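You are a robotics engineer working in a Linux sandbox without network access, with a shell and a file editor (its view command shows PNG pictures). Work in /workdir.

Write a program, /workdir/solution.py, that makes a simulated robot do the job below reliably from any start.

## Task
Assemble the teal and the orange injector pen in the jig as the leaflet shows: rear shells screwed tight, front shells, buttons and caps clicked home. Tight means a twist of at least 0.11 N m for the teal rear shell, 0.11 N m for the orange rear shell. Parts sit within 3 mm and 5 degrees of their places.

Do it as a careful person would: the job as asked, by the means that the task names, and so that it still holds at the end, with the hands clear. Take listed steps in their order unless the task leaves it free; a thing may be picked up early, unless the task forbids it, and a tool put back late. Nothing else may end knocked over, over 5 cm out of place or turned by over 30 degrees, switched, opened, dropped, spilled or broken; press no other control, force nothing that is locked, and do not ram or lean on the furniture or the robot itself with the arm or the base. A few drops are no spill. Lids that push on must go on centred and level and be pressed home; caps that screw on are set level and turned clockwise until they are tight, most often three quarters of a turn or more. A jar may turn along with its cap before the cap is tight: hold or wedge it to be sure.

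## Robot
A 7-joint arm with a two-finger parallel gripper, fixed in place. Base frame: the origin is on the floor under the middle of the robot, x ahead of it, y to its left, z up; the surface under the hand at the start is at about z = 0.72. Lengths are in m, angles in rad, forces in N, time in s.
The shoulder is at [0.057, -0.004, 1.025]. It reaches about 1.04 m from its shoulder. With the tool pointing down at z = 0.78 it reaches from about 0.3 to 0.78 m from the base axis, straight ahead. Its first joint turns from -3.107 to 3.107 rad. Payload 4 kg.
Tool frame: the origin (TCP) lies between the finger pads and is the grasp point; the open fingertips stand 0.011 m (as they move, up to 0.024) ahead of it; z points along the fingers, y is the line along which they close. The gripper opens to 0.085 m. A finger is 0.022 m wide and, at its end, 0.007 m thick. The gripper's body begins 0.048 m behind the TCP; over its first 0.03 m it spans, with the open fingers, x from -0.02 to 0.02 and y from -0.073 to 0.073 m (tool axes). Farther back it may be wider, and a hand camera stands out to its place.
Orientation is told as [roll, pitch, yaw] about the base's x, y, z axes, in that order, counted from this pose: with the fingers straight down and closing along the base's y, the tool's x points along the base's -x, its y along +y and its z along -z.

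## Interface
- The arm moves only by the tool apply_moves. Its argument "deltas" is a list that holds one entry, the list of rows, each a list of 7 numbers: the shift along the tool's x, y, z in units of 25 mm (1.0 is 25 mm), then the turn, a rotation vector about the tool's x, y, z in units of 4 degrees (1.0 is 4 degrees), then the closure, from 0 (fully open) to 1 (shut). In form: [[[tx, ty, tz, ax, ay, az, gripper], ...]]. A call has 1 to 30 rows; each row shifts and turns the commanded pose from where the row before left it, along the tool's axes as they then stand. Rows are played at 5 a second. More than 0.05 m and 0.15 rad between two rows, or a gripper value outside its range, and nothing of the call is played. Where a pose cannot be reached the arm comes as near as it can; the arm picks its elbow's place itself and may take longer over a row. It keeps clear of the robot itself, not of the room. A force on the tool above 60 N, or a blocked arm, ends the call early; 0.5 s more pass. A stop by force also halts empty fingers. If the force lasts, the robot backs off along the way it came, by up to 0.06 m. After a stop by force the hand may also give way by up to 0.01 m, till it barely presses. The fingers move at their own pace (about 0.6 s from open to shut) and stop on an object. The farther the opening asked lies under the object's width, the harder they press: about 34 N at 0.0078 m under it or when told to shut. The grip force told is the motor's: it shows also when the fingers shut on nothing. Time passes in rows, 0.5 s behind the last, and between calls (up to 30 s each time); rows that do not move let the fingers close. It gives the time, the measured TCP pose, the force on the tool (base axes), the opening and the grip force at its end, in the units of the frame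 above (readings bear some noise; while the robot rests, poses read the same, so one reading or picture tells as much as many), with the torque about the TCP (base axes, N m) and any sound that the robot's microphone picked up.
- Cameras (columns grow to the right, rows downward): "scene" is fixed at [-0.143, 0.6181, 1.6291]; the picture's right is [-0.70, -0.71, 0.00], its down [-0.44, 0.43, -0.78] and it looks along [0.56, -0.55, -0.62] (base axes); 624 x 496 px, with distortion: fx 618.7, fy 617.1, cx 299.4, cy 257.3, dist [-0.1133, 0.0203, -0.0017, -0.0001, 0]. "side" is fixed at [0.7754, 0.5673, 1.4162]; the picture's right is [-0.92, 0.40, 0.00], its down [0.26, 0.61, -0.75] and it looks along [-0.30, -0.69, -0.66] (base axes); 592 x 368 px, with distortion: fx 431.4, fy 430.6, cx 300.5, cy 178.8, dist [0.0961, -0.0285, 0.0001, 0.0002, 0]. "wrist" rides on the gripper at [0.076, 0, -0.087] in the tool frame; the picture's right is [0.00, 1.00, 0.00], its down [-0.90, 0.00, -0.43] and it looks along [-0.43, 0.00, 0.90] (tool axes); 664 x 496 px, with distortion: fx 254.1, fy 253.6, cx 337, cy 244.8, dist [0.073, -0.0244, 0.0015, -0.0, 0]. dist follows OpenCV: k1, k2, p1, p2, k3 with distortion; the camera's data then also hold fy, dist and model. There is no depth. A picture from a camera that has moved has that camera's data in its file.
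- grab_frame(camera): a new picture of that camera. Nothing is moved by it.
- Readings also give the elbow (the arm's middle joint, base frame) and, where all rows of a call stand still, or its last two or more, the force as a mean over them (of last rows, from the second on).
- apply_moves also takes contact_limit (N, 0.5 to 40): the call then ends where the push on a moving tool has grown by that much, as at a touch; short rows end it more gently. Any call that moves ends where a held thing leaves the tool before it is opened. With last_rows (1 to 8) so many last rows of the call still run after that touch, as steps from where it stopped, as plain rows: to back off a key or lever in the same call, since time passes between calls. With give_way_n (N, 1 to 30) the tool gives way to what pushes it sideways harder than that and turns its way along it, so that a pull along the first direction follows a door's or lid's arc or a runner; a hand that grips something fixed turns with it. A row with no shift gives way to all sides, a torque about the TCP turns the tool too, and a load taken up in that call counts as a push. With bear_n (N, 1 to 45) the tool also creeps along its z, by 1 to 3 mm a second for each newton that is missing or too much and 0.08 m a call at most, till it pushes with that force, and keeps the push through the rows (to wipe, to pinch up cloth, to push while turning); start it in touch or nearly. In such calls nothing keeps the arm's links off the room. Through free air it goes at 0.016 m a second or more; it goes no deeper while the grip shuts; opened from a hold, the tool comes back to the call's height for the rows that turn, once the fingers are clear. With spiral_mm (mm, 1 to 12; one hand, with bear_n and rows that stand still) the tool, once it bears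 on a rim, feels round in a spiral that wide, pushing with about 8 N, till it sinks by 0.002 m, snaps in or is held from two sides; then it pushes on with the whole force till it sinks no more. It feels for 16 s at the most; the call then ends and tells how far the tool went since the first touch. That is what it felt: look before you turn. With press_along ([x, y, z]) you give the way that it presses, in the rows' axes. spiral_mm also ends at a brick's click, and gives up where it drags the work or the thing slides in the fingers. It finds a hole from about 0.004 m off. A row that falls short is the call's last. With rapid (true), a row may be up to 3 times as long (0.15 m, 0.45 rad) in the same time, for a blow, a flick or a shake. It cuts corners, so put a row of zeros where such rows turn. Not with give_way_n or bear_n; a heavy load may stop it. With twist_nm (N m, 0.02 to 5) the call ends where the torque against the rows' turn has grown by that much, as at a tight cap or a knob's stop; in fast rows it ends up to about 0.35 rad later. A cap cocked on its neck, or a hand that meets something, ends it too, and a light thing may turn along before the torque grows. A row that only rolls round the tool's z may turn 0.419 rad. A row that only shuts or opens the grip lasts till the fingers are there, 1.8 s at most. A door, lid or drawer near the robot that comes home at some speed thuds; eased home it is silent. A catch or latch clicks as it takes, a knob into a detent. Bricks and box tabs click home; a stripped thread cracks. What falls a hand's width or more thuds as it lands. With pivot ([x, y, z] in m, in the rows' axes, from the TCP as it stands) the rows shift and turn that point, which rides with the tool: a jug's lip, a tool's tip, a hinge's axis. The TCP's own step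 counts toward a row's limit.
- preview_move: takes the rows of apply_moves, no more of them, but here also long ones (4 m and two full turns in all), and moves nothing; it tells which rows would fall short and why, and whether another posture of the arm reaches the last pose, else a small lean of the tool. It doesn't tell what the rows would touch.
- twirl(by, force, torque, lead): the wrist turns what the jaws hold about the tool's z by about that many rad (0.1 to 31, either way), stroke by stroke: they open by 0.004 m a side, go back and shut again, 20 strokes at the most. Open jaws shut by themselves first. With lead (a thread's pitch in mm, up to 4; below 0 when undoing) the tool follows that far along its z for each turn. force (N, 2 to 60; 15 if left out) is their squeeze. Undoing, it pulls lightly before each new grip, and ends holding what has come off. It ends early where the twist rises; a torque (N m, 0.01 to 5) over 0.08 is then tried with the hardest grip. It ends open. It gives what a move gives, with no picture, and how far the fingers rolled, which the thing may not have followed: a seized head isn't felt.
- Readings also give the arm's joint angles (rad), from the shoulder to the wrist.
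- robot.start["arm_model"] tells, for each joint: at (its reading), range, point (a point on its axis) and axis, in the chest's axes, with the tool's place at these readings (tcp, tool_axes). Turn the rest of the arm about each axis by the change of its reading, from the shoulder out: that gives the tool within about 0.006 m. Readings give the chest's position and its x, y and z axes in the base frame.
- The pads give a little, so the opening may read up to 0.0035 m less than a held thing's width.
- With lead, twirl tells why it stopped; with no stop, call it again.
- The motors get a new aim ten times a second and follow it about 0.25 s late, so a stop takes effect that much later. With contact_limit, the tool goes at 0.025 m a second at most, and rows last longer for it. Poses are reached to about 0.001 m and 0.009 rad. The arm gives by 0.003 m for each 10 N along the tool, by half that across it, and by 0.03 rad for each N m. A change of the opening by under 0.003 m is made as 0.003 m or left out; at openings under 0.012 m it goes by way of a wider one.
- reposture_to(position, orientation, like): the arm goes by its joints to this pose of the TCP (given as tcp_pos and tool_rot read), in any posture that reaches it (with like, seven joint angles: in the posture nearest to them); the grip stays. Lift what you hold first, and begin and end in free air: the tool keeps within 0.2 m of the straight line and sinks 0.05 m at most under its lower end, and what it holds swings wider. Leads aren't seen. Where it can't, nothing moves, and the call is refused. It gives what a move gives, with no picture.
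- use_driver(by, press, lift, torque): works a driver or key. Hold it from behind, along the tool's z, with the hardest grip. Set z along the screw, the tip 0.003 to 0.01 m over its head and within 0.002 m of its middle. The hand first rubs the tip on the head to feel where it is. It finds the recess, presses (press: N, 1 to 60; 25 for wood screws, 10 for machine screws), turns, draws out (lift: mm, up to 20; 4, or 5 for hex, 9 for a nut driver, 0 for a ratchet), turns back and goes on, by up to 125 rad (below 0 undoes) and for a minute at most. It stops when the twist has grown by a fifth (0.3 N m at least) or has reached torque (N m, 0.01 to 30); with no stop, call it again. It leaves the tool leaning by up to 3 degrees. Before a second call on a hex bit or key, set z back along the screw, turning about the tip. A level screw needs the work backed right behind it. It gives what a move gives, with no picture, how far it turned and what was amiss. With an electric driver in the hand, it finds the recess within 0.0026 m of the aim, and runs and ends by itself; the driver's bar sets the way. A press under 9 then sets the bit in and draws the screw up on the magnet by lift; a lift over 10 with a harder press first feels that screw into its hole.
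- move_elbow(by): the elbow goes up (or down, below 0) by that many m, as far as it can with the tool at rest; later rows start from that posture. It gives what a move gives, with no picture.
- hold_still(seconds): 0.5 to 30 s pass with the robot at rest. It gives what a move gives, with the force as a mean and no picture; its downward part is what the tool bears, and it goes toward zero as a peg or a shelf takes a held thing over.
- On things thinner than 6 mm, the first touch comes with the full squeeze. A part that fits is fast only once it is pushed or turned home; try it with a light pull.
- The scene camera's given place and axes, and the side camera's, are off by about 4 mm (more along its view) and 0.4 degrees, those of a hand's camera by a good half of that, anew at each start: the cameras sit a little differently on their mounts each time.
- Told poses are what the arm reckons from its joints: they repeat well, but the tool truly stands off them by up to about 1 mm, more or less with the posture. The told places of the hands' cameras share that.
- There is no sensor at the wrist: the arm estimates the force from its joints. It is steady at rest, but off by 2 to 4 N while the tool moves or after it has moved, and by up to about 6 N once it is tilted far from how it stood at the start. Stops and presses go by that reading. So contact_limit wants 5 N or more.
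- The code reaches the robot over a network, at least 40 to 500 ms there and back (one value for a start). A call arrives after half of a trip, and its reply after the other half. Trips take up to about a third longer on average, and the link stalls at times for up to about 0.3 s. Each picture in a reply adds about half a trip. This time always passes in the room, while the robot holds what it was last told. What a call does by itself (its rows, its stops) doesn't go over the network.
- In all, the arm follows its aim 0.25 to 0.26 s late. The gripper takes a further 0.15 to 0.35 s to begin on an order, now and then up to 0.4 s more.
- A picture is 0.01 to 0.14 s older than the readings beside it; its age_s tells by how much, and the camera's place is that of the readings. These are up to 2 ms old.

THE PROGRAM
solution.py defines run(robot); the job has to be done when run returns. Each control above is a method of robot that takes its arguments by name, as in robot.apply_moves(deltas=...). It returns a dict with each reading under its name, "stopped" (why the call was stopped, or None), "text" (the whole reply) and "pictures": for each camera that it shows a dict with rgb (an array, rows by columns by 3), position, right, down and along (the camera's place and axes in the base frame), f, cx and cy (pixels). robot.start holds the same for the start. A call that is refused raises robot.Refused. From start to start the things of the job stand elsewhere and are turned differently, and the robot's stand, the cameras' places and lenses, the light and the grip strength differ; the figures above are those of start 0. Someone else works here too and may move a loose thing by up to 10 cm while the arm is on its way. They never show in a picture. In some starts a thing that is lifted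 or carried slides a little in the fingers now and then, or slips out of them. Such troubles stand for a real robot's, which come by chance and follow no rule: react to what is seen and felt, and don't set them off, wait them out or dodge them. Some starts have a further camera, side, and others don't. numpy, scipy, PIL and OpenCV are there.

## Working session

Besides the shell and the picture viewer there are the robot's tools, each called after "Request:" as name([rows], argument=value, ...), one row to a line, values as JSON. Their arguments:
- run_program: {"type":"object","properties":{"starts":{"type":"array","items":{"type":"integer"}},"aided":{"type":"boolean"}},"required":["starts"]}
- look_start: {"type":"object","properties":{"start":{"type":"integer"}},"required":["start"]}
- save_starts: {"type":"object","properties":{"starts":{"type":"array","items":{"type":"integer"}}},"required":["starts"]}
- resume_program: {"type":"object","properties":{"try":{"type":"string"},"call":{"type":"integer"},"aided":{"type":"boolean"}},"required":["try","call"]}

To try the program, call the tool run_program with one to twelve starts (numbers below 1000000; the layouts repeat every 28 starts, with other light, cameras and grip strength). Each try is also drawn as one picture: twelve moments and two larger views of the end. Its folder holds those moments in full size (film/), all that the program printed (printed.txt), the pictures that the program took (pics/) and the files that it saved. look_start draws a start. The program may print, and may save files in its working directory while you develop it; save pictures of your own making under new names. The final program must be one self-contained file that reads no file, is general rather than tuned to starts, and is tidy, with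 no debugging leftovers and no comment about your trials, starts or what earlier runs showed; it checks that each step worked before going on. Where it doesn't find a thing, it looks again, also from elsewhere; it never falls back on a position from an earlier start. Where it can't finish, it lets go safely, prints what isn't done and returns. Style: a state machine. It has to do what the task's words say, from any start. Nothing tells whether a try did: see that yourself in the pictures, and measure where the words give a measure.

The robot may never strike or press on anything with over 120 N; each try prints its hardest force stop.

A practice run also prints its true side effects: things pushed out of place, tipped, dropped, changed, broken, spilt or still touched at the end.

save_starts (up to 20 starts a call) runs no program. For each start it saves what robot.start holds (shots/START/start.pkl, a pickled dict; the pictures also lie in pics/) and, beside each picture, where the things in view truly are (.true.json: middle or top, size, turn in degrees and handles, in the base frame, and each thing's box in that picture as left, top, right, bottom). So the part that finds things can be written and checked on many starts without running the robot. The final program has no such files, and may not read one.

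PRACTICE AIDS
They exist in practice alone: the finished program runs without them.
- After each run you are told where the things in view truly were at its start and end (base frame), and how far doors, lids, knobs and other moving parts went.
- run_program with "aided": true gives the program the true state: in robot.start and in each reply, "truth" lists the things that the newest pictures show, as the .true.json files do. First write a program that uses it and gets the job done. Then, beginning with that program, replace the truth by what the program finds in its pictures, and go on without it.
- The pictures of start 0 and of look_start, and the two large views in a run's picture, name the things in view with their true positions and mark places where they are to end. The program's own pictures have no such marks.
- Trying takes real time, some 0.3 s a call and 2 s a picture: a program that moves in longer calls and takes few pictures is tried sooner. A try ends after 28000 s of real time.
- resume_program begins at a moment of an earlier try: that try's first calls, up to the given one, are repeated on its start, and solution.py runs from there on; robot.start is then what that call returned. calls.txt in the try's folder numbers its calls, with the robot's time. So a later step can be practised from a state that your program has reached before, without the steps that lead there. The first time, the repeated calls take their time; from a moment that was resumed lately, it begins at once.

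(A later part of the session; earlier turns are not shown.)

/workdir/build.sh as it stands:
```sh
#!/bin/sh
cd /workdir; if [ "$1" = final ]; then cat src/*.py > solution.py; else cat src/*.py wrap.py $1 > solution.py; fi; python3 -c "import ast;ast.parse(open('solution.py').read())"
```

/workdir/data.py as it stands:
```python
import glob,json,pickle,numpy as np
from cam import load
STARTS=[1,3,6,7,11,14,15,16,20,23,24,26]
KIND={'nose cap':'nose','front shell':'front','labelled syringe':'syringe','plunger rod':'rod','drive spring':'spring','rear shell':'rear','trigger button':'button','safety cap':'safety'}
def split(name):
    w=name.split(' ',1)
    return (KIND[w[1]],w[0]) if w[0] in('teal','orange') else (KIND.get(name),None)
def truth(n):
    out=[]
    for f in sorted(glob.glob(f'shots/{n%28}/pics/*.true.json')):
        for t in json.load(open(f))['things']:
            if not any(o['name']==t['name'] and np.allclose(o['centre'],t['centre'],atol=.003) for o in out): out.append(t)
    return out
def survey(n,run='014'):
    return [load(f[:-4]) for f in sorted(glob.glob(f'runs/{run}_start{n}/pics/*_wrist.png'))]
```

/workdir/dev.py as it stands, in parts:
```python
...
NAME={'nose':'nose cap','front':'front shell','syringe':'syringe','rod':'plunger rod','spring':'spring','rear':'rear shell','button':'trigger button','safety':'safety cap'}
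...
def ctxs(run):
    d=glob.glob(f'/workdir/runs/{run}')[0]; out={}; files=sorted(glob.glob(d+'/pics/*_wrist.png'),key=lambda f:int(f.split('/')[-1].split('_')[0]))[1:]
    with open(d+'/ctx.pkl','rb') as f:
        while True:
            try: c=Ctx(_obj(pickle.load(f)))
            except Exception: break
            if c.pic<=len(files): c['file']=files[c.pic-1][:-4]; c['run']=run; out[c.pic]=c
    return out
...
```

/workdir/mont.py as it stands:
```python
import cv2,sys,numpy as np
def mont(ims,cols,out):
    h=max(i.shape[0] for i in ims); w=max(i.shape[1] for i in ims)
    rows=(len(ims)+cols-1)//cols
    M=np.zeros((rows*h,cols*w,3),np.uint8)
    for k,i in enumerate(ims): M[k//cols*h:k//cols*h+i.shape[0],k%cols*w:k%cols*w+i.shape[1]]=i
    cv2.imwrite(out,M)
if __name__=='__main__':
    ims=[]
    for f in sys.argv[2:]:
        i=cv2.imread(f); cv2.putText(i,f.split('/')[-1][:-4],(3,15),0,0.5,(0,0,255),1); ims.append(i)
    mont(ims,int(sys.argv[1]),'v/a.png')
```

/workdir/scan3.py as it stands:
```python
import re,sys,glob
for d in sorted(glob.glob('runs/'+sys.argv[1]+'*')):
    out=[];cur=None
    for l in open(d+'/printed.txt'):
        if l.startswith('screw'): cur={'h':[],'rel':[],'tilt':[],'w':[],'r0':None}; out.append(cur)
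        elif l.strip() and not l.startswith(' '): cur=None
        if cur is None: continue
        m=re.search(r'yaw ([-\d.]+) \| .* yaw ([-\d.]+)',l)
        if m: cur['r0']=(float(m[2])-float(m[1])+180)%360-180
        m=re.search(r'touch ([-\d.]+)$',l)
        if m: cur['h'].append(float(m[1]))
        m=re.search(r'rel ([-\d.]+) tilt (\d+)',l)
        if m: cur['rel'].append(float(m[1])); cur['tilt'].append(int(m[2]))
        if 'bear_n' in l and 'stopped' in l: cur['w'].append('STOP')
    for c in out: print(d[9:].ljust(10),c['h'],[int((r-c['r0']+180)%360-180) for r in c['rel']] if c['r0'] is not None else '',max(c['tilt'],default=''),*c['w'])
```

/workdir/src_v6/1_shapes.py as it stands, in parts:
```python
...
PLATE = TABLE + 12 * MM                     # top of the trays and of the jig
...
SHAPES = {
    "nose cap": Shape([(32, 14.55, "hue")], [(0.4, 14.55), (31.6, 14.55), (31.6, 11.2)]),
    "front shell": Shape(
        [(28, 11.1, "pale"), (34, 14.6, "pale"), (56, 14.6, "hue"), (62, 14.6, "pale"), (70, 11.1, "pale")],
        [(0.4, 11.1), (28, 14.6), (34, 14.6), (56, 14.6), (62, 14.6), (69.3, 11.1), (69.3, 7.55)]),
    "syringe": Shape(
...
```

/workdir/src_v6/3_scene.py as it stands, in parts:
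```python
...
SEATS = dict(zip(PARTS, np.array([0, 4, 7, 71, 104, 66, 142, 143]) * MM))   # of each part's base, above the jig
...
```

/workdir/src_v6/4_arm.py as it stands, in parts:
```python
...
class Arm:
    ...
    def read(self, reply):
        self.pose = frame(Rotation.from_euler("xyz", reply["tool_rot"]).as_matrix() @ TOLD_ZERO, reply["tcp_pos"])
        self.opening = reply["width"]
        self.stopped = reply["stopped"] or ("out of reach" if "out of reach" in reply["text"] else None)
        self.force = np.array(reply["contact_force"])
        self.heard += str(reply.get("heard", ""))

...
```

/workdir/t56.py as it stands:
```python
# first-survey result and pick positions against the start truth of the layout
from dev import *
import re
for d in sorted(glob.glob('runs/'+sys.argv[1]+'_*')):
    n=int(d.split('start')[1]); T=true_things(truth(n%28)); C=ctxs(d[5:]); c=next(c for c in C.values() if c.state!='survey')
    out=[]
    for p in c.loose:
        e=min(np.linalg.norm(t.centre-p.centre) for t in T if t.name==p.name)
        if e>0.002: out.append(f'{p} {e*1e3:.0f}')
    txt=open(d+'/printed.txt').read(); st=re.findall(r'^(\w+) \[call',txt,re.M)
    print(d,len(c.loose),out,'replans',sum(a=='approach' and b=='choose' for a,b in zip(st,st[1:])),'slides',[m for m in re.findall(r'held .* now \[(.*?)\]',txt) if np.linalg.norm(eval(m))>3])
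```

```bash
cd /workdir; for d in runs/034_*; do echo "== $d: $(grep -E "Setback|Not done|Both|Traceback|END" $d/printed.txt | cut -c1-110 | tr '\n' '|') snaps $(grep -c snap $d/printed.txt) thuds $(grep -c thud $d/printed.txt) crack $(grep -c crack $d/printed.txt)"; done; python3 scan3.py 034; OMP_NUM_THREADS=1 python3 t56.py 034 | tail -30
```

```text
== runs/034_start241550: Both pens are assembled.|END 952.6 cpu 98.623252351 | snaps 6 thuds 0 crack 0
== runs/034_start248064: Both pens are assembled.|END 994.8 cpu 100.588636283 | snaps 6 thuds 0 crack 0
== runs/034_start29987: Both pens are assembled.|END 961.3 cpu 106.40047885 | snaps 6 thuds 0 crack 0
== runs/034_start328941: Both pens are assembled.|END 898.1 cpu 100.314918867 | snaps 6 thuds 0 crack 0
== runs/034_start399789: Setback in state insert: the spring is caught above its place|Both pens are assembled.|END 1146.5 cpu 121.410180392 | snaps 6 thuds 0 crack 0
== runs/034_start438293: Both pens are assembled.|END 1043.2 cpu 108.695874644 | snaps 6 thuds 0 crack 0
== runs/034_start533522: Both pens are assembled.|END 1065.1 cpu 125.161910789 | snaps 6 thuds 0 crack 0
== runs/034_start55907: Both pens are assembled.|END 914.5 cpu 100.320508245 | snaps 6 thuds 0 crack 0
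== runs/034_start567157: Both pens are assembled.|END 936.4 cpu 107.058259058 | snaps 6 thuds 0 crack 0
== runs/034_start678407: Both pens are assembled.|END 1034.3 cpu 110.15536194 | snaps 6 thuds 0 crack 0
== runs/034_start680822: Both pens are assembled.|END 926.6 cpu 99.090093472 | snaps 6 thuds 0 crack 0
== runs/034_start823019: Both pens are assembled.|END 959.4 cpu 107.160757104 | snaps 6 thuds 0 crack 0
start241550 [6.8, 5.4, 4.0, 2.2, 1.1, 0.9]  
start241550 [7.0, 5.6, 3.9, 2.3, 0.9, 1.0]  
start248064 [5.6, 3.8, 2.3, 0.8, -0.2, -0.3]  
start248064 [5.6, 4.1, 2.2, 1.1, -0.4, -0.5]  
start29987 [6.4, 4.9, 3.1, 1.8, 0.6, 0.4]  
start29987 [6.7, 4.9, 3.1, 1.8, 0.4, 0.4]  
start328941 [6.0, 4.5, 3.0, 1.4, 0.3, 0.2]  
start328941 [6.1, 4.5, 2.9, 1.4, 0.1, 0.4]  
start399789 [6.4, 4.6, 3.2, 1.4, 0.3, 0.3]  
start399789 [6.3, 4.8, 2.9, 1.6, 0.3, 0.4, 0.4, 0.4]   STOP STOP
start438293 [6.7, 4.9, 3.5, 1.8, 0.7, 0.8]  
start438293 [6.7, 5.0, 3.5, 1.6, 0.5, 0.6]  
start533522 [6.2, 4.6, 3.1, 1.3, 0.3, 0.2]  
start533522 [6.3, 4.2, 3.1, 1.5, 0.2, 0.2]  
start55907 [6.5, 4.8, 3.3, 1.8, 0.5, 0.4]  
start55907 [6.4, 4.9, 3.1, 1.7, 0.5, 0.6]  
start567157 [6.3, 4.6, 2.8, 1.4, 0.2, 0.2]  
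start567157 [6.1, 4.5, 3.0, 1.3, 0.1, 0.2]  
start678407 [6.7, 5.0, 3.4, 1.9, 0.7, 0.8]  
start678407 [6.7, 5.2, 3.4, 1.9, 0.8, 0.6]  
start680822 [6.1, 4.3, 3.0, 1.4, 0.2, 0.1]  
start680822 [6.0, 4.5, 2.8, 1.2, 0.3, -0.1]  
start823019 [6.1, 4.1, 2.7, 1.0, -0.0, -0.1]  
start823019 [5.8, 4.3, 2.6, 1.0, -0.0, -0.0]  
runs/034_start241550 16 [] replans 0 slides []
runs/034_start248064 16 ['orange safety cap 2', 'orange rear shell 2', 'teal rear shell 2'] replans 0 slides []
runs/034_start29987 16 [] replans 0 slides []
runs/034_start328941 16 [] replans 0 slides []
runs/034_start399789 16 [] replans 0 slides []
runs/034_start438293 16 [] replans 0 slides []
runs/034_start533522 16 ['spring 2'] replans 0 slides []
runs/034_start55907 16 [] replans 0 slides []
runs/034_start567157 16 [] replans 0 slides []
runs/034_start678407 16 [] replans 0 slides []
runs/034_start680822 16 [] replans 0 slides []
runs/034_start823019 16 [] replans 0 slides []
```

View /workdir/runs/034_start533522/film.png

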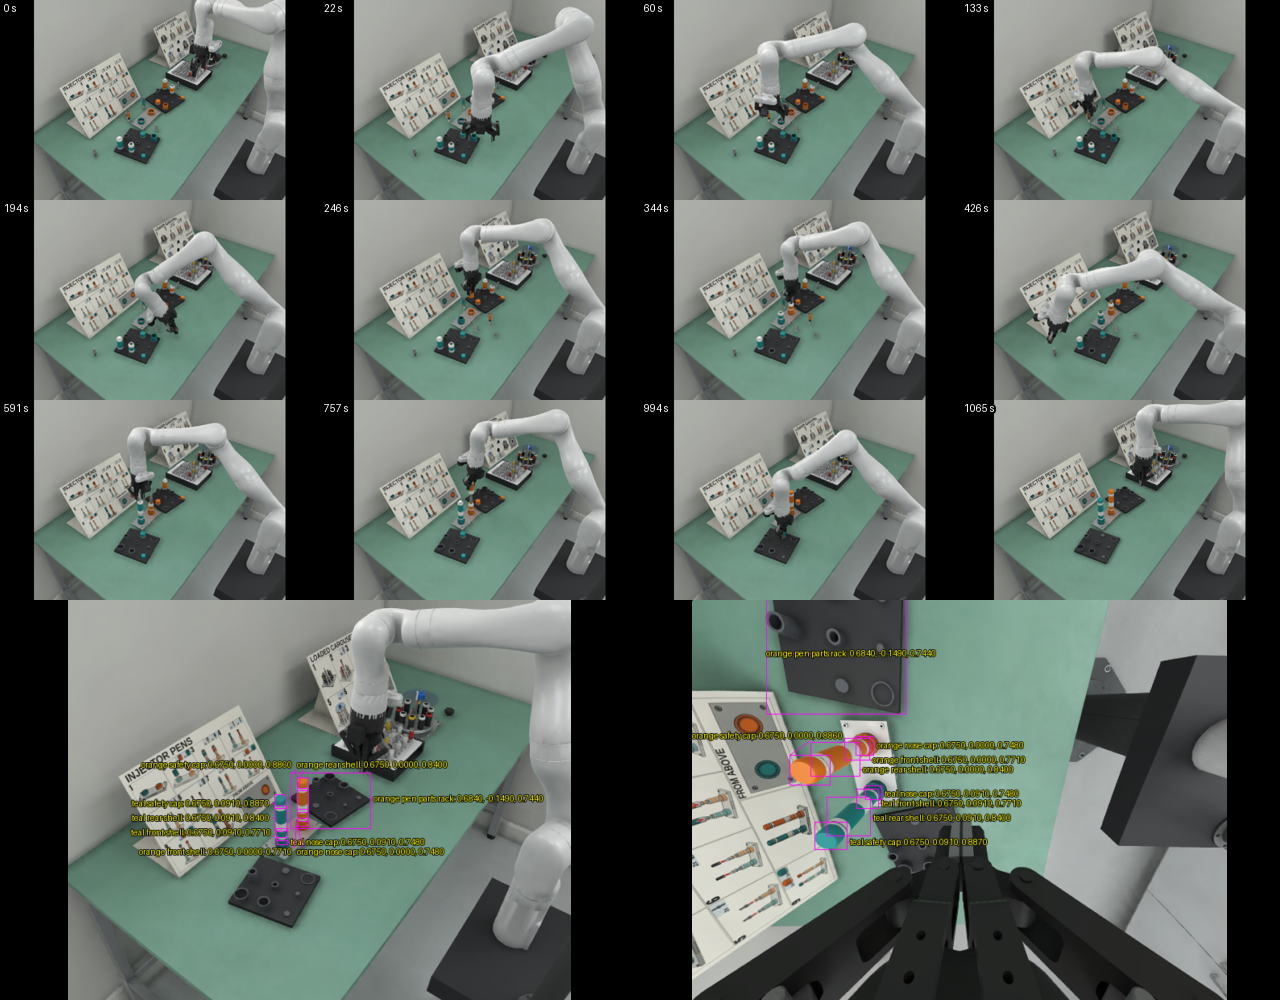

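```bash
cd /workdir && grep -n "Setback" runs/034_start399789/printed.txt; n=$(grep -n "Setback" runs/034_start399789/printed.txt | cut -d: -f1); sed -n "$((n-38)),$((n+60))p" runs/034_start399789/printed.txt | cut -c1-230
```

```text
245:Setback in state insert: the spring is caught above its place
   pic 61 recognise plunger rod 0.56 base [760.3, 2.1, 720.0]  
   pic 62 recognise plunger rod 0.60 base [760.1, 2.3, 720.0]  
grasp [call 203 t 350.4 cpu 67] 
      call 204 t 352.8 rows 2 {'contact_limit': 10} p [760.6, 2.8, 783.2] F [-0.6, -0.9, 0.6] Mz 0.05 w 22.9 ff 0.0  
      call 205 t 354.3 rows 1 {} p [760.5, 2.8, 783.3] F [-0.4, -1.0, 0.8] Mz 0.05 w 10.4 ff 42.0  
lift [call 205 t 354.3 cpu 67] 
   load 1.1
carry [call 206 t 355.6 cpu 67] 
line_up [call 207 t 358.3 cpu 67] 
   pic 63 held now [-0.2, 0.0, -0.3] 
   pic 63 pen [676.9, -0.3] 
   pic 64 held now [-0.2, 0.0, -0.3] 
   pic 64 pen [676.8, -0.3] 
insert [call 211 t 362.1 cpu 68] 
      call 212 t 364.0 rows 2 {'contact_limit': 8} p [677.5, -0.2, 866.2] F [-1.7, -0.9, 4.0] Mz 0.04 w 10.4 ff 42.1  
release [call 212 t 364.0 cpu 68] 
      call 213 t 365.3 rows 1 {} p [677.2, -0.6, 863.7] F [-1.4, -0.4, 0.9] Mz -0.01 w 22.9 ff 0.2  
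check [call 214 t 366.6 cpu 68] 
   pic 65 recognise plunger rod 0.65 base [676.6, -0.3, 802.1]  absent spring 0.11 dz -0.9
choose [call 216 t 369.2 cpu 68] ('spring', 'teal')
   spring at [806.0, 356.0, 737.0] ax [0.0, 0.0, 1.0] -> [676.0, 90.0, 836.0] ax [0.0, 0.0, 1.0] tilt 30 base [-7.0, 0.0, 34.0] room [12.0, 12.0] drop 0.0 pick [0.52, -0.0, -0.0] place [0.45, 0.27, 0.53]
approach [call 216 t 369.2 cpu 70] 
      call 217 t 372.6 rows 1 {} p [624.9, -99.8, 876.1] F [0.0, -0.1, 1.5] Mz 0.18 w 26.8 ff 0.0  
   pic 68 recognise spring 0.66 base [804.2, 357.4, 720.0]  
   pic 69 recognise spring 0.62 base [804.1, 357.5, 720.0]  
grasp [call 225 t 385.6 cpu 71] 
      call 226 t 388.3 rows 2 {'contact_limit': 10} p [794.0, 353.2, 753.4] F [-0.7, -0.4, 0.5] Mz 0.09 w 26.8 ff 0.1  
      call 227 t 389.6 rows 1 {} p [794.0, 353.2, 753.6] F [-0.7, -0.3, 0.7] Mz 0.08 w 16.0 ff 38.6  
lift [call 227 t 389.6 cpu 71] 
   load 1.3
carry [call 228 t 390.9 cpu 71] 
line_up [call 229 t 394.4 cpu 72] 
   pic 70 pen [676.4, 90.0] 
   pic 71 pen [676.4, 90.0] 
insert [call 233 t 398.0 cpu 72] 
      call 234 t 400.1 rows 2 {'contact_limit': 8} p [668.9, 83.1, 884.3] F [-2.3, 0.7, 3.0] Mz 0.04 w 15.1 ff 37.5  stopped in row 2: the force on the tool changed by as much as was asked; the commanded pose now lies on the ro
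      call 235 t 417.4 rows 8 {'bear_n': 8, 'spiral_mm': 3} p [667.1, 81.8, 883.7] F [-2.1, -0.5, 7.9] Mz 0.07 w 15.1 ff 36.6  
      call 237 t 419.8 rows 2 {'contact_limit': 8} p [667.5, 82.0, 884.1] F [-1.9, 0.0, 3.2] Mz 0.0 w 15.1 ff 37.3  stopped in row 2: the force on the tool changed by as much as was asked; the commanded pose now lies on the ro
Setback in state insert: the spring is caught above its place
recover [call 237 t 419.8 cpu 72] 
      call 238 t 420.7 rows 1 {} p [666.2, 82.1, 884.3] F [-1.9, -0.2, 3.6] Mz 0.03 w 15.1 ff 37.6  
carry [call 238 t 420.7 cpu 72] 
line_up [call 239 t 425.6 cpu 72] 
insert [call 243 t 429.7 cpu 73] 
      call 244 t 431.3 rows 2 {'contact_limit': 8} p [548.4, 98.0, 768.4] F [-0.9, 0.7, 0.0] Mz 0.21 w 15.1 ff 37.4  stopped in row 2: the force on the tool changed by as much as was asked; the commanded pose now lies on the ro
release [call 244 t 431.3 cpu 73] 
      call 245 t 432.6 rows 1 {} p [548.5, 97.9, 768.4] F [-0.7, 0.5, -0.5] Mz 0.2 w 27.5 ff 0.0  
check [call 246 t 433.8 cpu 73] 
   pic 74 recognise spring 0.62 base [551.5, 88.3, 720.0]  
choose [call 248 t 437.4 cpu 73] ('spring', 'teal')
recover [call 248 t 437.4 cpu 73] 
      call 249 t 438.9 rows 1 {} p [581.0, 195.9, 854.2] F [-1.0, 0.5, 0.2] Mz 0.18 w 27.5 ff 0.1  
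begin [call 250 t 442.4 cpu 73] 
      call 251 t 444.1 rows 0 reposture_to p [474.3, 159.9, 1029.9] F [0.2, 0.0, 0.5] Mz -0.27 w 27.5 ff 0.1  
      call 252 t 445.8 rows 1 {} p [473.8, 159.5, 1029.7] F [-0.2, 0.1, 0.6] Mz -0.2 w 84.8 ff 0.0  
survey [call 252 t 445.8 cpu 73] 
   mount [0.3, 1.8, 1.9, 2.6, 1.2, 2.1] missing [] posts 16
     orange trigger button [687.0, -248.0, 740.0] [0.0, 0.0, 1.0]
     orange safety cap [695.0, -113.0, 743.0] [0.0, 0.0, 1.0]
     teal safety cap [554.0, 223.0, 743.0] [0.0, 0.0, 1.0]
     teal rear shell [657.0, 311.0, 774.0] [0.0, 0.0, 1.0]
     teal trigger button [552.0, 372.0, 740.0] [0.0, 0.0, 1.0]
     orange rear shell [801.0, -197.0, 774.0] [0.0, 0.0, 1.0]
     spring [551.0, -260.0, 737.0] [0.0, 0.0, 1.0]
     spring [553.0, 88.0, 737.0] [0.0, 0.0, 1.0]
choose [call 299 t 525.0 cpu 93] ('spring', 'teal')
   spring at [553.0, 88.0, 737.0] ax [0.0, 0.0, 1.0] -> [676.0, 90.0, 836.0] ax [0.0, 0.0, 1.0] tilt 0 base [0.0, 0.0, 33.0] room [12.0, 12.0] drop 0.0 pick [-0.0, 0.0, -0.0] place [-0.0, 0.0, 0.79]
approach [call 299 t 525.0 cpu 94] 
      call 300 t 540.2 rows 1 {} p [598.8, -79.7, 876.1] F [1.0, 0.2, 0.6] Mz 0.2 w 27.2 ff 0.1  
   pic 100 recognise spring 0.61 base [552.2, 88.6, 720.0]  
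   pic 101 recognise spring 0.65 base [552.2, 88.7, 720.0]  
grasp [call 308 t 550.4 cpu 96] 
      call 309 t 553.0 rows 2 {'contact_limit': 10} p [551.6, 88.9, 753.0] F [-0.3, 0.5, 0.9] Mz 0.25 w 27.2 ff 0.1  
      call 310 t 554.3 rows 1 {} p [551.9, 88.7, 753.4] F [-0.2, 0.3, 0.7] Mz 0.24 w 15.7 ff 35.0  
lift [call 310 t 554.3 cpu 96] 
   load 0.9
carry [call 311 t 555.5 cpu 96] 
line_up [call 312 t 558.9 cpu 96] 
   pic 102 pen [676.1, 89.8] 
   pic 103 pen [676.0, 89.8] 
insert [call 316 t 562.5 cpu 96] 
      call 317 t 564.7 rows 2 {'contact_limit': 8} p [676.5, 89.4, 868.9] F [-2.4, 0.2, 4.8] Mz 0.3 w 15.7 ff 34.4  
release [call 317 t 564.7 cpu 96] 
      call 318 t 566.5 rows 1 {} p [676.4, 89.2, 869.2] F [-2.1, 0.3, 0.7] Mz 0.27 w 27.5 ff 0.1  
check [call 319 t 567.7 cpu 96] 
   pic 104 recognise spring 0.57 base [676.1, 89.7, 836.0]  absent rear s 0.06 dz 0.0
choose [call 321 t 570.5 cpu 97] ('spring', 'orange')
   spring at [551.0, -260.0, 737.0] ax [0.0, 0.0, 1.0] -> [677.0, -0.0, 836.0] ax [0.0, 0.0, 1.0] tilt 0 base [0.0, 0.0, 32.0] room [12.0, 12.0] drop 0.0 pick [-0.0, 0.0, -0.0] place [-0.0, 0.0, 0.26]
approach [call 321 t 570.5 cpu 98] 
      call 322 t 572.9 rows 1 {} p [571.6, 129.1, 885.1] F [-1.5, 0.5, 0.9] Mz 0.23 w 27.5 ff 0.0  
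   pic 107 recognise spring 0.63 base [550.6, -260.2, 720.0]  
   pic 108 recognise spring 0.62 base [550.7, -261.1, 720.0]  
grasp [call 330 t 583.6 cpu 99] 
      call 331 t 586.2 rows 2 {'contact_limit': 10} p [550.3, -261.2, 752.1] F [-1.4, -0.7, 0.9] Mz 0.16 w 27.5 ff 0.0  
      call 332 t 587.5 rows 1 {} p [550.3, -261.3, 752.1] F [-1.4, -0.8, 1.0] Mz 0.15 w 15.7 ff 31.1  
lift [call 332 t 587.5 cpu 99] 
   load 0.2
carry [call 333 t 588.8 cpu 99] 
line_up [call 334 t 592.3 cpu 99] 
```

```bash
cd /workdir && n=$(grep -n "^screw" runs/034_start399789/printed.txt | tail -1 | cut -d: -f1); sed -n "$((n)),$((n+62))p" runs/034_start399789/printed.txt | grep -E "bear_n|touch|screw" | cut -c1-260
```

```text
screw [call 425 t 808.6 cpu 107] 
   touch 6.3
      call 432 t 830.6 rows 21 {'bear_n': 12, 'twist_nm': 0.6} p [676.5, -0.6, 903.0] F [-1.6, 0.8, 13.0] Mz 0.21 w 15.7 ff 41.7  
   touch 4.8
      call 440 t 855.0 rows 21 {'bear_n': 12, 'twist_nm': 0.6} p [675.8, -0.0, 901.7] F [-1.6, 1.0, 13.0] Mz 0.12 w 15.7 ff 41.9  
   touch 2.9
      call 448 t 879.8 rows 21 {'bear_n': 25, 'twist_nm': 0.6} p [677.0, -0.0, 899.6] F [-3.3, 0.4, 25.4] Mz 0.05 w 15.7 ff 41.7  
   touch 1.6
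      call 456 t 906.2 rows 21 {'bear_n': 38, 'twist_nm': 0.6} p [677.2, -1.4, 898.3] F [-1.3, 0.6, 3.0] Mz 0.32 w 15.7 ff 41.9  stopped in row 20: the torque grew by the amount asked; the commanded pose is now the measured one
   touch 0.3
      call 464 t 930.7 rows 21 {'bear_n': 38, 'twist_nm': 0.6} p [676.9, -0.4, 898.1] F [-5.0, 0.1, 37.9] Mz 0.25 w 16.0 ff 42.3  
   touch 0.4
      call 472 t 954.7 rows 21 {'bear_n': 38, 'twist_nm': 0.6} p [675.4, 0.2, 898.4] F [-1.6, 0.0, 5.0] Mz 0.32 w 15.7 ff 39.1  stopped in row 15: the torque grew by the amount asked; the commanded pose is now the measured one
   touch 0.4
      call 480 t 981.8 rows 21 {'bear_n': 38, 'twist_nm': 0.6} p [677.0, -0.5, 898.0] F [-4.2, 0.8, 38.3] Mz 0.09 w 16.0 ff 42.3  
   touch 0.4
```

```bash
cd /workdir; ls runs/034_start248064; ls runs/034_start248064/film | head -30
```

```text
calls.txt
ctx.pkl
film
film.png
pics
printed.txt
solution.py
00_0s.png
01_31s.png
02_69s.png
03_139s.png
04_175s.png
05_246s.png
06_306s.png
07_427s.png
08_531s.png
09_664s.png
10_919s.png
11_995s.png
```

```bash
cd /workdir && cat dev.py | head -70; ls runs | cut -d_ -f1 | uniq -c | tr '\n' ' '
```

```text
import glob,time,sys
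for f in sorted(glob.glob('/workdir/src/*.py')): exec(compile(open(f).read(),f,'exec'))
from data import *
from mont import mont
def tool_of(p):
    y=np.array(p['right']); z=unit(-0.429*np.array(p['down'])+0.9033*np.array(p['along'])); R=np.c_[np.cross(y,z),y,z]
    return np.array(p['position'])-R@[0.076,0,-0.087],R
def view_of(p,opening=0.085,mount=np.zeros(6)): return View(p,frame(*tool_of(p)[::-1]),opening,mount)
NAME={'nose':'nose cap','front':'front shell','syringe':'syringe','rod':'plunger rod','spring':'spring','rear':'rear shell','button':'trigger button','safety':'safety cap'}
def true_things(T):
    out=[]
    for t in T:
        k,c=split(t['name'])
        if k is None: continue
        th=Thing(NAME[k],c,np.zeros(3),UP.copy()); th.base=np.array(t['centre'])-UP*th.shape.length/2; th.tilt=t['tilt']; th.yaw=t['yaw']; out.append(th)
    return out
def bgr(v): return np.clip(v.image[...,::-1],0,255).astype(np.uint8).copy()
def draw(v,things,s=1,im=None):
    im=cv2.resize(bgr(v),None,fx=s,fy=s,interpolation=cv2.INTER_CUBIC) if im is None else im
    for t in things:
        P,_=edge_points(v,t,[])
        for x,y in (v.project(P)+0.5)*s-0.5: cv2.circle(im,(int(round(x)),int(round(y))),0,(255,0,255),-1)
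    return im
import pickle
def _obj(o):
    if isinstance(o,tuple) and len(o)==2 and o[0] in('Thing','Plate','Move','Spot'):
        x=object.__new__(globals()[o[0]]); x.__dict__.update({k:_obj(v) for k,v in o[1].items()}); return x
    if isinstance(o,list): return [_obj(v) for v in o]
    if isinstance(o,dict): return {k:_obj(v) for k,v in o.items()}
    return o
class Ctx(dict):
    __getattr__=dict.__getitem__
    def picture(s): return load(s.file)
    def view(s,know=True,mount=None):
        v=View(s.picture(),s.pose,s.opening,s.mount if mount is None else mount)
        if know: v.know_plates(s.plates)
        return v
    def scene(s):
        S=Scene(); S.mount,S.plates,S.posts,S.loose,S.nests,S.pens=s.mount.copy(),s.plates,s.posts,s.loose,s.nests,s.pens; return S
def ctxs(run):
    d=glob.glob(f'/workdir/runs/{run}')[0]; out={}; files=sorted(glob.glob(d+'/pics/*_wrist.png'),key=lambda f:int(f.split('/')[-1].split('_')[0]))[1:]
    with open(d+'/ctx.pkl','rb') as f:
        while True:
            try: c=Ctx(_obj(pickle.load(f)))
            except Exception: break
            if c.pic<=len(files): c['file']=files[c.pic-1][:-4]; c['run']=run; out[c.pic]=c
    return out
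def crop(c,things,s=3,size=(200,260),at=None):
    v=c.view(False); im=draw(v,things,s); x,y=np.int32(v.project((things[0].centre if at is None else at)[None])[0]*s); w,h=size[0]*s//2,size[1]*s//2
    im=cv2.copyMakeBorder(im,h,h,w,w,0); im=im[max(y,0):max(y,0)+2*h,max(x,0):max(x,0)+2*w].copy(); cv2.putText(im,f'{c.pic} {c.state}',(5,20),0,0.6,(0,255,255),2); return im
def sheet(ims,cols,path='v/a.png'):
    h=max(i.shape[0] for i in ims); w=max(i.shape[1] for i in ims); out=np.zeros((h*-(-len(ims)//cols),w*cols,3),np.uint8)
    for k,i in enumerate(ims): out[k//cols*h:k//cols*h+i.shape[0],k%cols*w:k%cols*w+i.shape[1]]=i
    cv2.imwrite(path,out)
      1 003       1 004       1 005       1 006       1 007       1 008       1 009       1 010       1 011       1 012       1 013      12 014       3 015       3 016      10 017       1 018       1 019       1 020       1 021      10 022       1 023       1 024       1 025      12 026      12 027      12 031      12 032      12 033      12 034 
```

```bash
cd /workdir && cat > t70.py <<'E'
from dev import *
rows=[]
for d in sorted(glob.glob('runs/026_*')+glob.glob('runs/033_*')+glob.glob('runs/031_*')):
    if 'Both' not in open(d+'/printed.txt').read(): continue
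    C=ctxs(d[5:]); last={}
    for k in sorted(C):
        c=C[k]
        if not c.nests: continue
        for t in c.truth:
            kk,col=split(t['name'])
            if kk is None: continue
            for n,nest in c.nests.items():
                if np.linalg.norm(np.array(t['centre'][:2])-nest.base[:2])<.006 and any(p.kind==NAME[kk] for p in c.pens[n]): last[n,kk]=(t,k)
    for (n,kk),(t,k) in last.items():
        if (n,'nose') in last:
            b=np.array(last[n,'nose'][0]['centre'])
            rows.append((kk,np.linalg.norm((np.array(t['centre'])-b)[:2])*1e3,(t['centre'][2]-PLATE-SEATS[NAME[kk]]-SHAPES[NAME[kk]].length/2)*1e3,t['tilt'],d[5:]))
for kk in NAME:
    r=[x for x in rows if x[0]==kk]; a=np.array([x[1:4] for x in r])
    print(kk,len(r),'xy max %.1f'%a[:,0].max(),'dz %.1f..%.1f'%(a[:,1].min(),a[:,1].max()),'tilt max',a[:,2].max(), np.sort(a[:,2])[-5:])
E
OMP_NUM_THREADS=1 python3 t70.py
```

```text
Traceback (most recent call last):
  File "/workdir/t70.py", line 10, in <module>
    kk,col=split(t['name'])
           ~~~~~^^^^^^^^^^^
  File "/workdir/data.py", line 7, in split
    return (KIND[w[1]],w[0]) if w[0] in('teal','orange') else (KIND.get(name),None)
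            ~~~~^^^^^^
KeyError: 'pen parts rack'
```

```bash
cd /workdir && sed -i "s/            kk,col=split(t\['name'\])/            if 'rack' in t['name']: continue\n            kk,col=split(t['name'])/" t70.py && OMP_NUM_THREADS=1 python3 t70.py
```

```text
nose 46 xy max 0.0 dz 0.0..0.0 tilt max 0.0 [0. 0. 0. 0. 0.]
front 46 xy max 0.0 dz 0.0..0.0 tilt max 0.0 [0. 0. 0. 0. 0.]
syringe 46 xy max 1.4 dz 0.0..0.0 tilt max 0.0 [0. 0. 0. 0. 0.]
rod 46 xy max 1.4 dz -0.0..-0.0 tilt max 0.0 [0. 0. 0. 0. 0.]
spring 46 xy max 2.2 dz -0.0..-0.0 tilt max 180.0 [  0.   0.   0. 180. 180.]
rear 46 xy max 0.0 dz -0.0..-0.0 tilt max 0.0 [0. 0. 0. 0. 0.]
button 46 xy max 1.0 dz 1.0..1.0 tilt max 0.0 [0. 0. 0. 0. 0.]
safety 46 xy max 1.4 dz 0.0..1.0 tilt max 0.0 [0. 0. 0. 0. 0.]
```

```bash
cd /workdir && ./build.sh final && python3 - <<'E'
import ast,re,collections
s=open('solution.py').read(); t=ast.parse(s)
words=collections.Counter(re.findall(r'[A-Za-z_]\w*',s))
for n in ast.walk(t):
    if isinstance(n,(ast.FunctionDef,ast.ClassDef)) and words[n.name]<2: print('unused def',n.name)
    if isinstance(n,ast.FunctionDef):
        st=[x.id for x in ast.walk(n) if isinstance(x,ast.Name) and isinstance(x.ctx,ast.Store)]+[a.arg for a in n.args.args]
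        ld={x.id for x in ast.walk(n) if isinstance(x,ast.Name) and isinstance(x.ctx,ast.Load)}
        for v in set(st)-ld-{'_','self'}: print('unused local',n.name,v)
        g={x.name for x in t.body if isinstance(x,(ast.FunctionDef,ast.ClassDef))}
        for v in set(st)&g: print('shadows',n.name,v)
for n in t.body:
    if isinstance(n,ast.Assign):
        for x in ast.walk(n.targets[0]):
            if isinstance(x,ast.Name) and words[x.id]<2: print('unused const',x.id)
    if isinstance(n,(ast.Import,ast.ImportFrom)):
        for a in n.names:
            if words[a.asname or a.name]<2: print('unused import',a.name)
L=s.split('\n'); print(len(L),'lines; over 120:',[(i+1,len(l)) for i,l in enumerate(L) if len(l)>120])
print([l for l in L if re.search(r'open\(|pickle|truth|debug|TODO|\brun 0|start \d',l)])
E
```

```text
shadows likeness frame
shadows floor_at raised
shadows pose_of distance
unused def __str__
shadows survey distance
1708 lines; over 120: [(234, 123), (353, 126), (506, 122), (520, 121), (599, 121), (695, 124), (713, 126), (803, 121), (890, 121), (972, 125), (1154, 121), (1178, 122), (1196, 122), (1223, 124), (1230, 127), (1232, 124), (1265, 127), (1293, 122), (1397, 122)]
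[]
```

```bash
cd /workdir && awk 'length>120 {print FILENAME":"FNR": "$0}' src/*.py
```

```text
src/1_shapes.py:234:                 points.append(self.base + h * self.axis + radius * (cos * unit(out) + sign * np.sqrt(1 - cos ** 2) * side))
src/2_vision.py:72:         greenish = (red * blue < 0.84 * green ** 2) & (np.minimum(red, blue) > 0.55 * green) & (green > 70) & (self.clear > 0)
src/2_vision.py:225:             total += end * facing * np.clip(0.87 - np.median(light[:50]) / (np.percentile(light, 88) + 0.01), -0.13, 0.13)
src/2_vision.py:239:     """For outline points: how their pixels move with them across the outline, and the offsets and strengths of edges."""
src/2_vision.py:318:             total += trust * np.dot([np.median(offsets[best][flank] / scale[flank]) for flank in flanks], (1, 1, -1, -1))
src/3_scene.py:85:         if not one.shape.hole and ((h > 0) & (h < bands[:, 6]) & (out < bands[:, 7] - MM) & (out > other.shape.hole)).any():
src/3_scene.py:103: AXES = {"standing": UP[None], "inverted": -UP[None], "lying": sloping(0), "leaning": sloping(-1.1, -0.7, -0.3, 0.3, 0.7, 1.1)}
src/3_scene.py:193:                          for ring in candidates("nest", colour, xy, np.full(len(xy), PLATE), UP[None], views, clears, 4)]
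src/3_scene.py:280:                     self.posts += [Thing(post, None, np.r_[xy, PLATE], UP) for xy, (_, post, _) in zip(way, TRAY_PLACES)]
src/4_arm.py:65:     return list(frame(Slerp(marks, turns)(at).as_matrix(), np.array([np.interp(at, marks, x) for x in poses[:, :3, 3].T]).T))
src/5_plan.py:100:         patches += [(hull[:, 2].max() + 0.5 * MM, hull[:, :2]) for thing in scene.things(*but) for hull in thing.hulls()]
src/5_plan.py:124:         t = np.linspace(0, 1, 2 + int(max(np.linalg.norm(end[:3, 3] - start[:3, 3]) / 0.01, abs(b - a)[3:].max() / 0.08)))
src/5_plan.py:142:         cost = (rise > drop[:, None]) @ CROWDING + 1.5 * ramp(rise[:, 0], -4 * MM, 0) + (drop > 0) * (4 + drop / (4 * MM))
src/5_plan.py:169:         strains = np.maximum(*(strain(p.reshape(-1, 4, 4)) for p in (poses, raised(poses, lifts)))).reshape(poses.shape[:3])
src/5_plan.py:176:             pick, taking = self.best_spot(poses[0, i], strains[0, i], grip, widths[i], 0, least - own[i] - strains[1, i].min())
src/5_plan.py:178:                 place, leaving = self.best_spot(poses[1, i], strains[1, i], grip, widths[i], slack, least - own[i] - taking)
src/5_plan.py:211:         axes = pose_of([(0, bearing, 0, lean, 0, heading) for lean in (0, 0.3, 0.6) for heading in np.linspace(-2.4, 2.4, 17)])
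src/5_plan.py:239:     later.pens = {colour: [scene.seat(kind, colour) for kind in PARTS[:PARTS.index(part.kind) + 1]] for colour in COLOURS}
src/6_job.py:83:         self.arm.go(*relief.route(self.arm.aim, relief.viewpoint(point, self.arm.aim, self.body(), earlier), self.body()))
```

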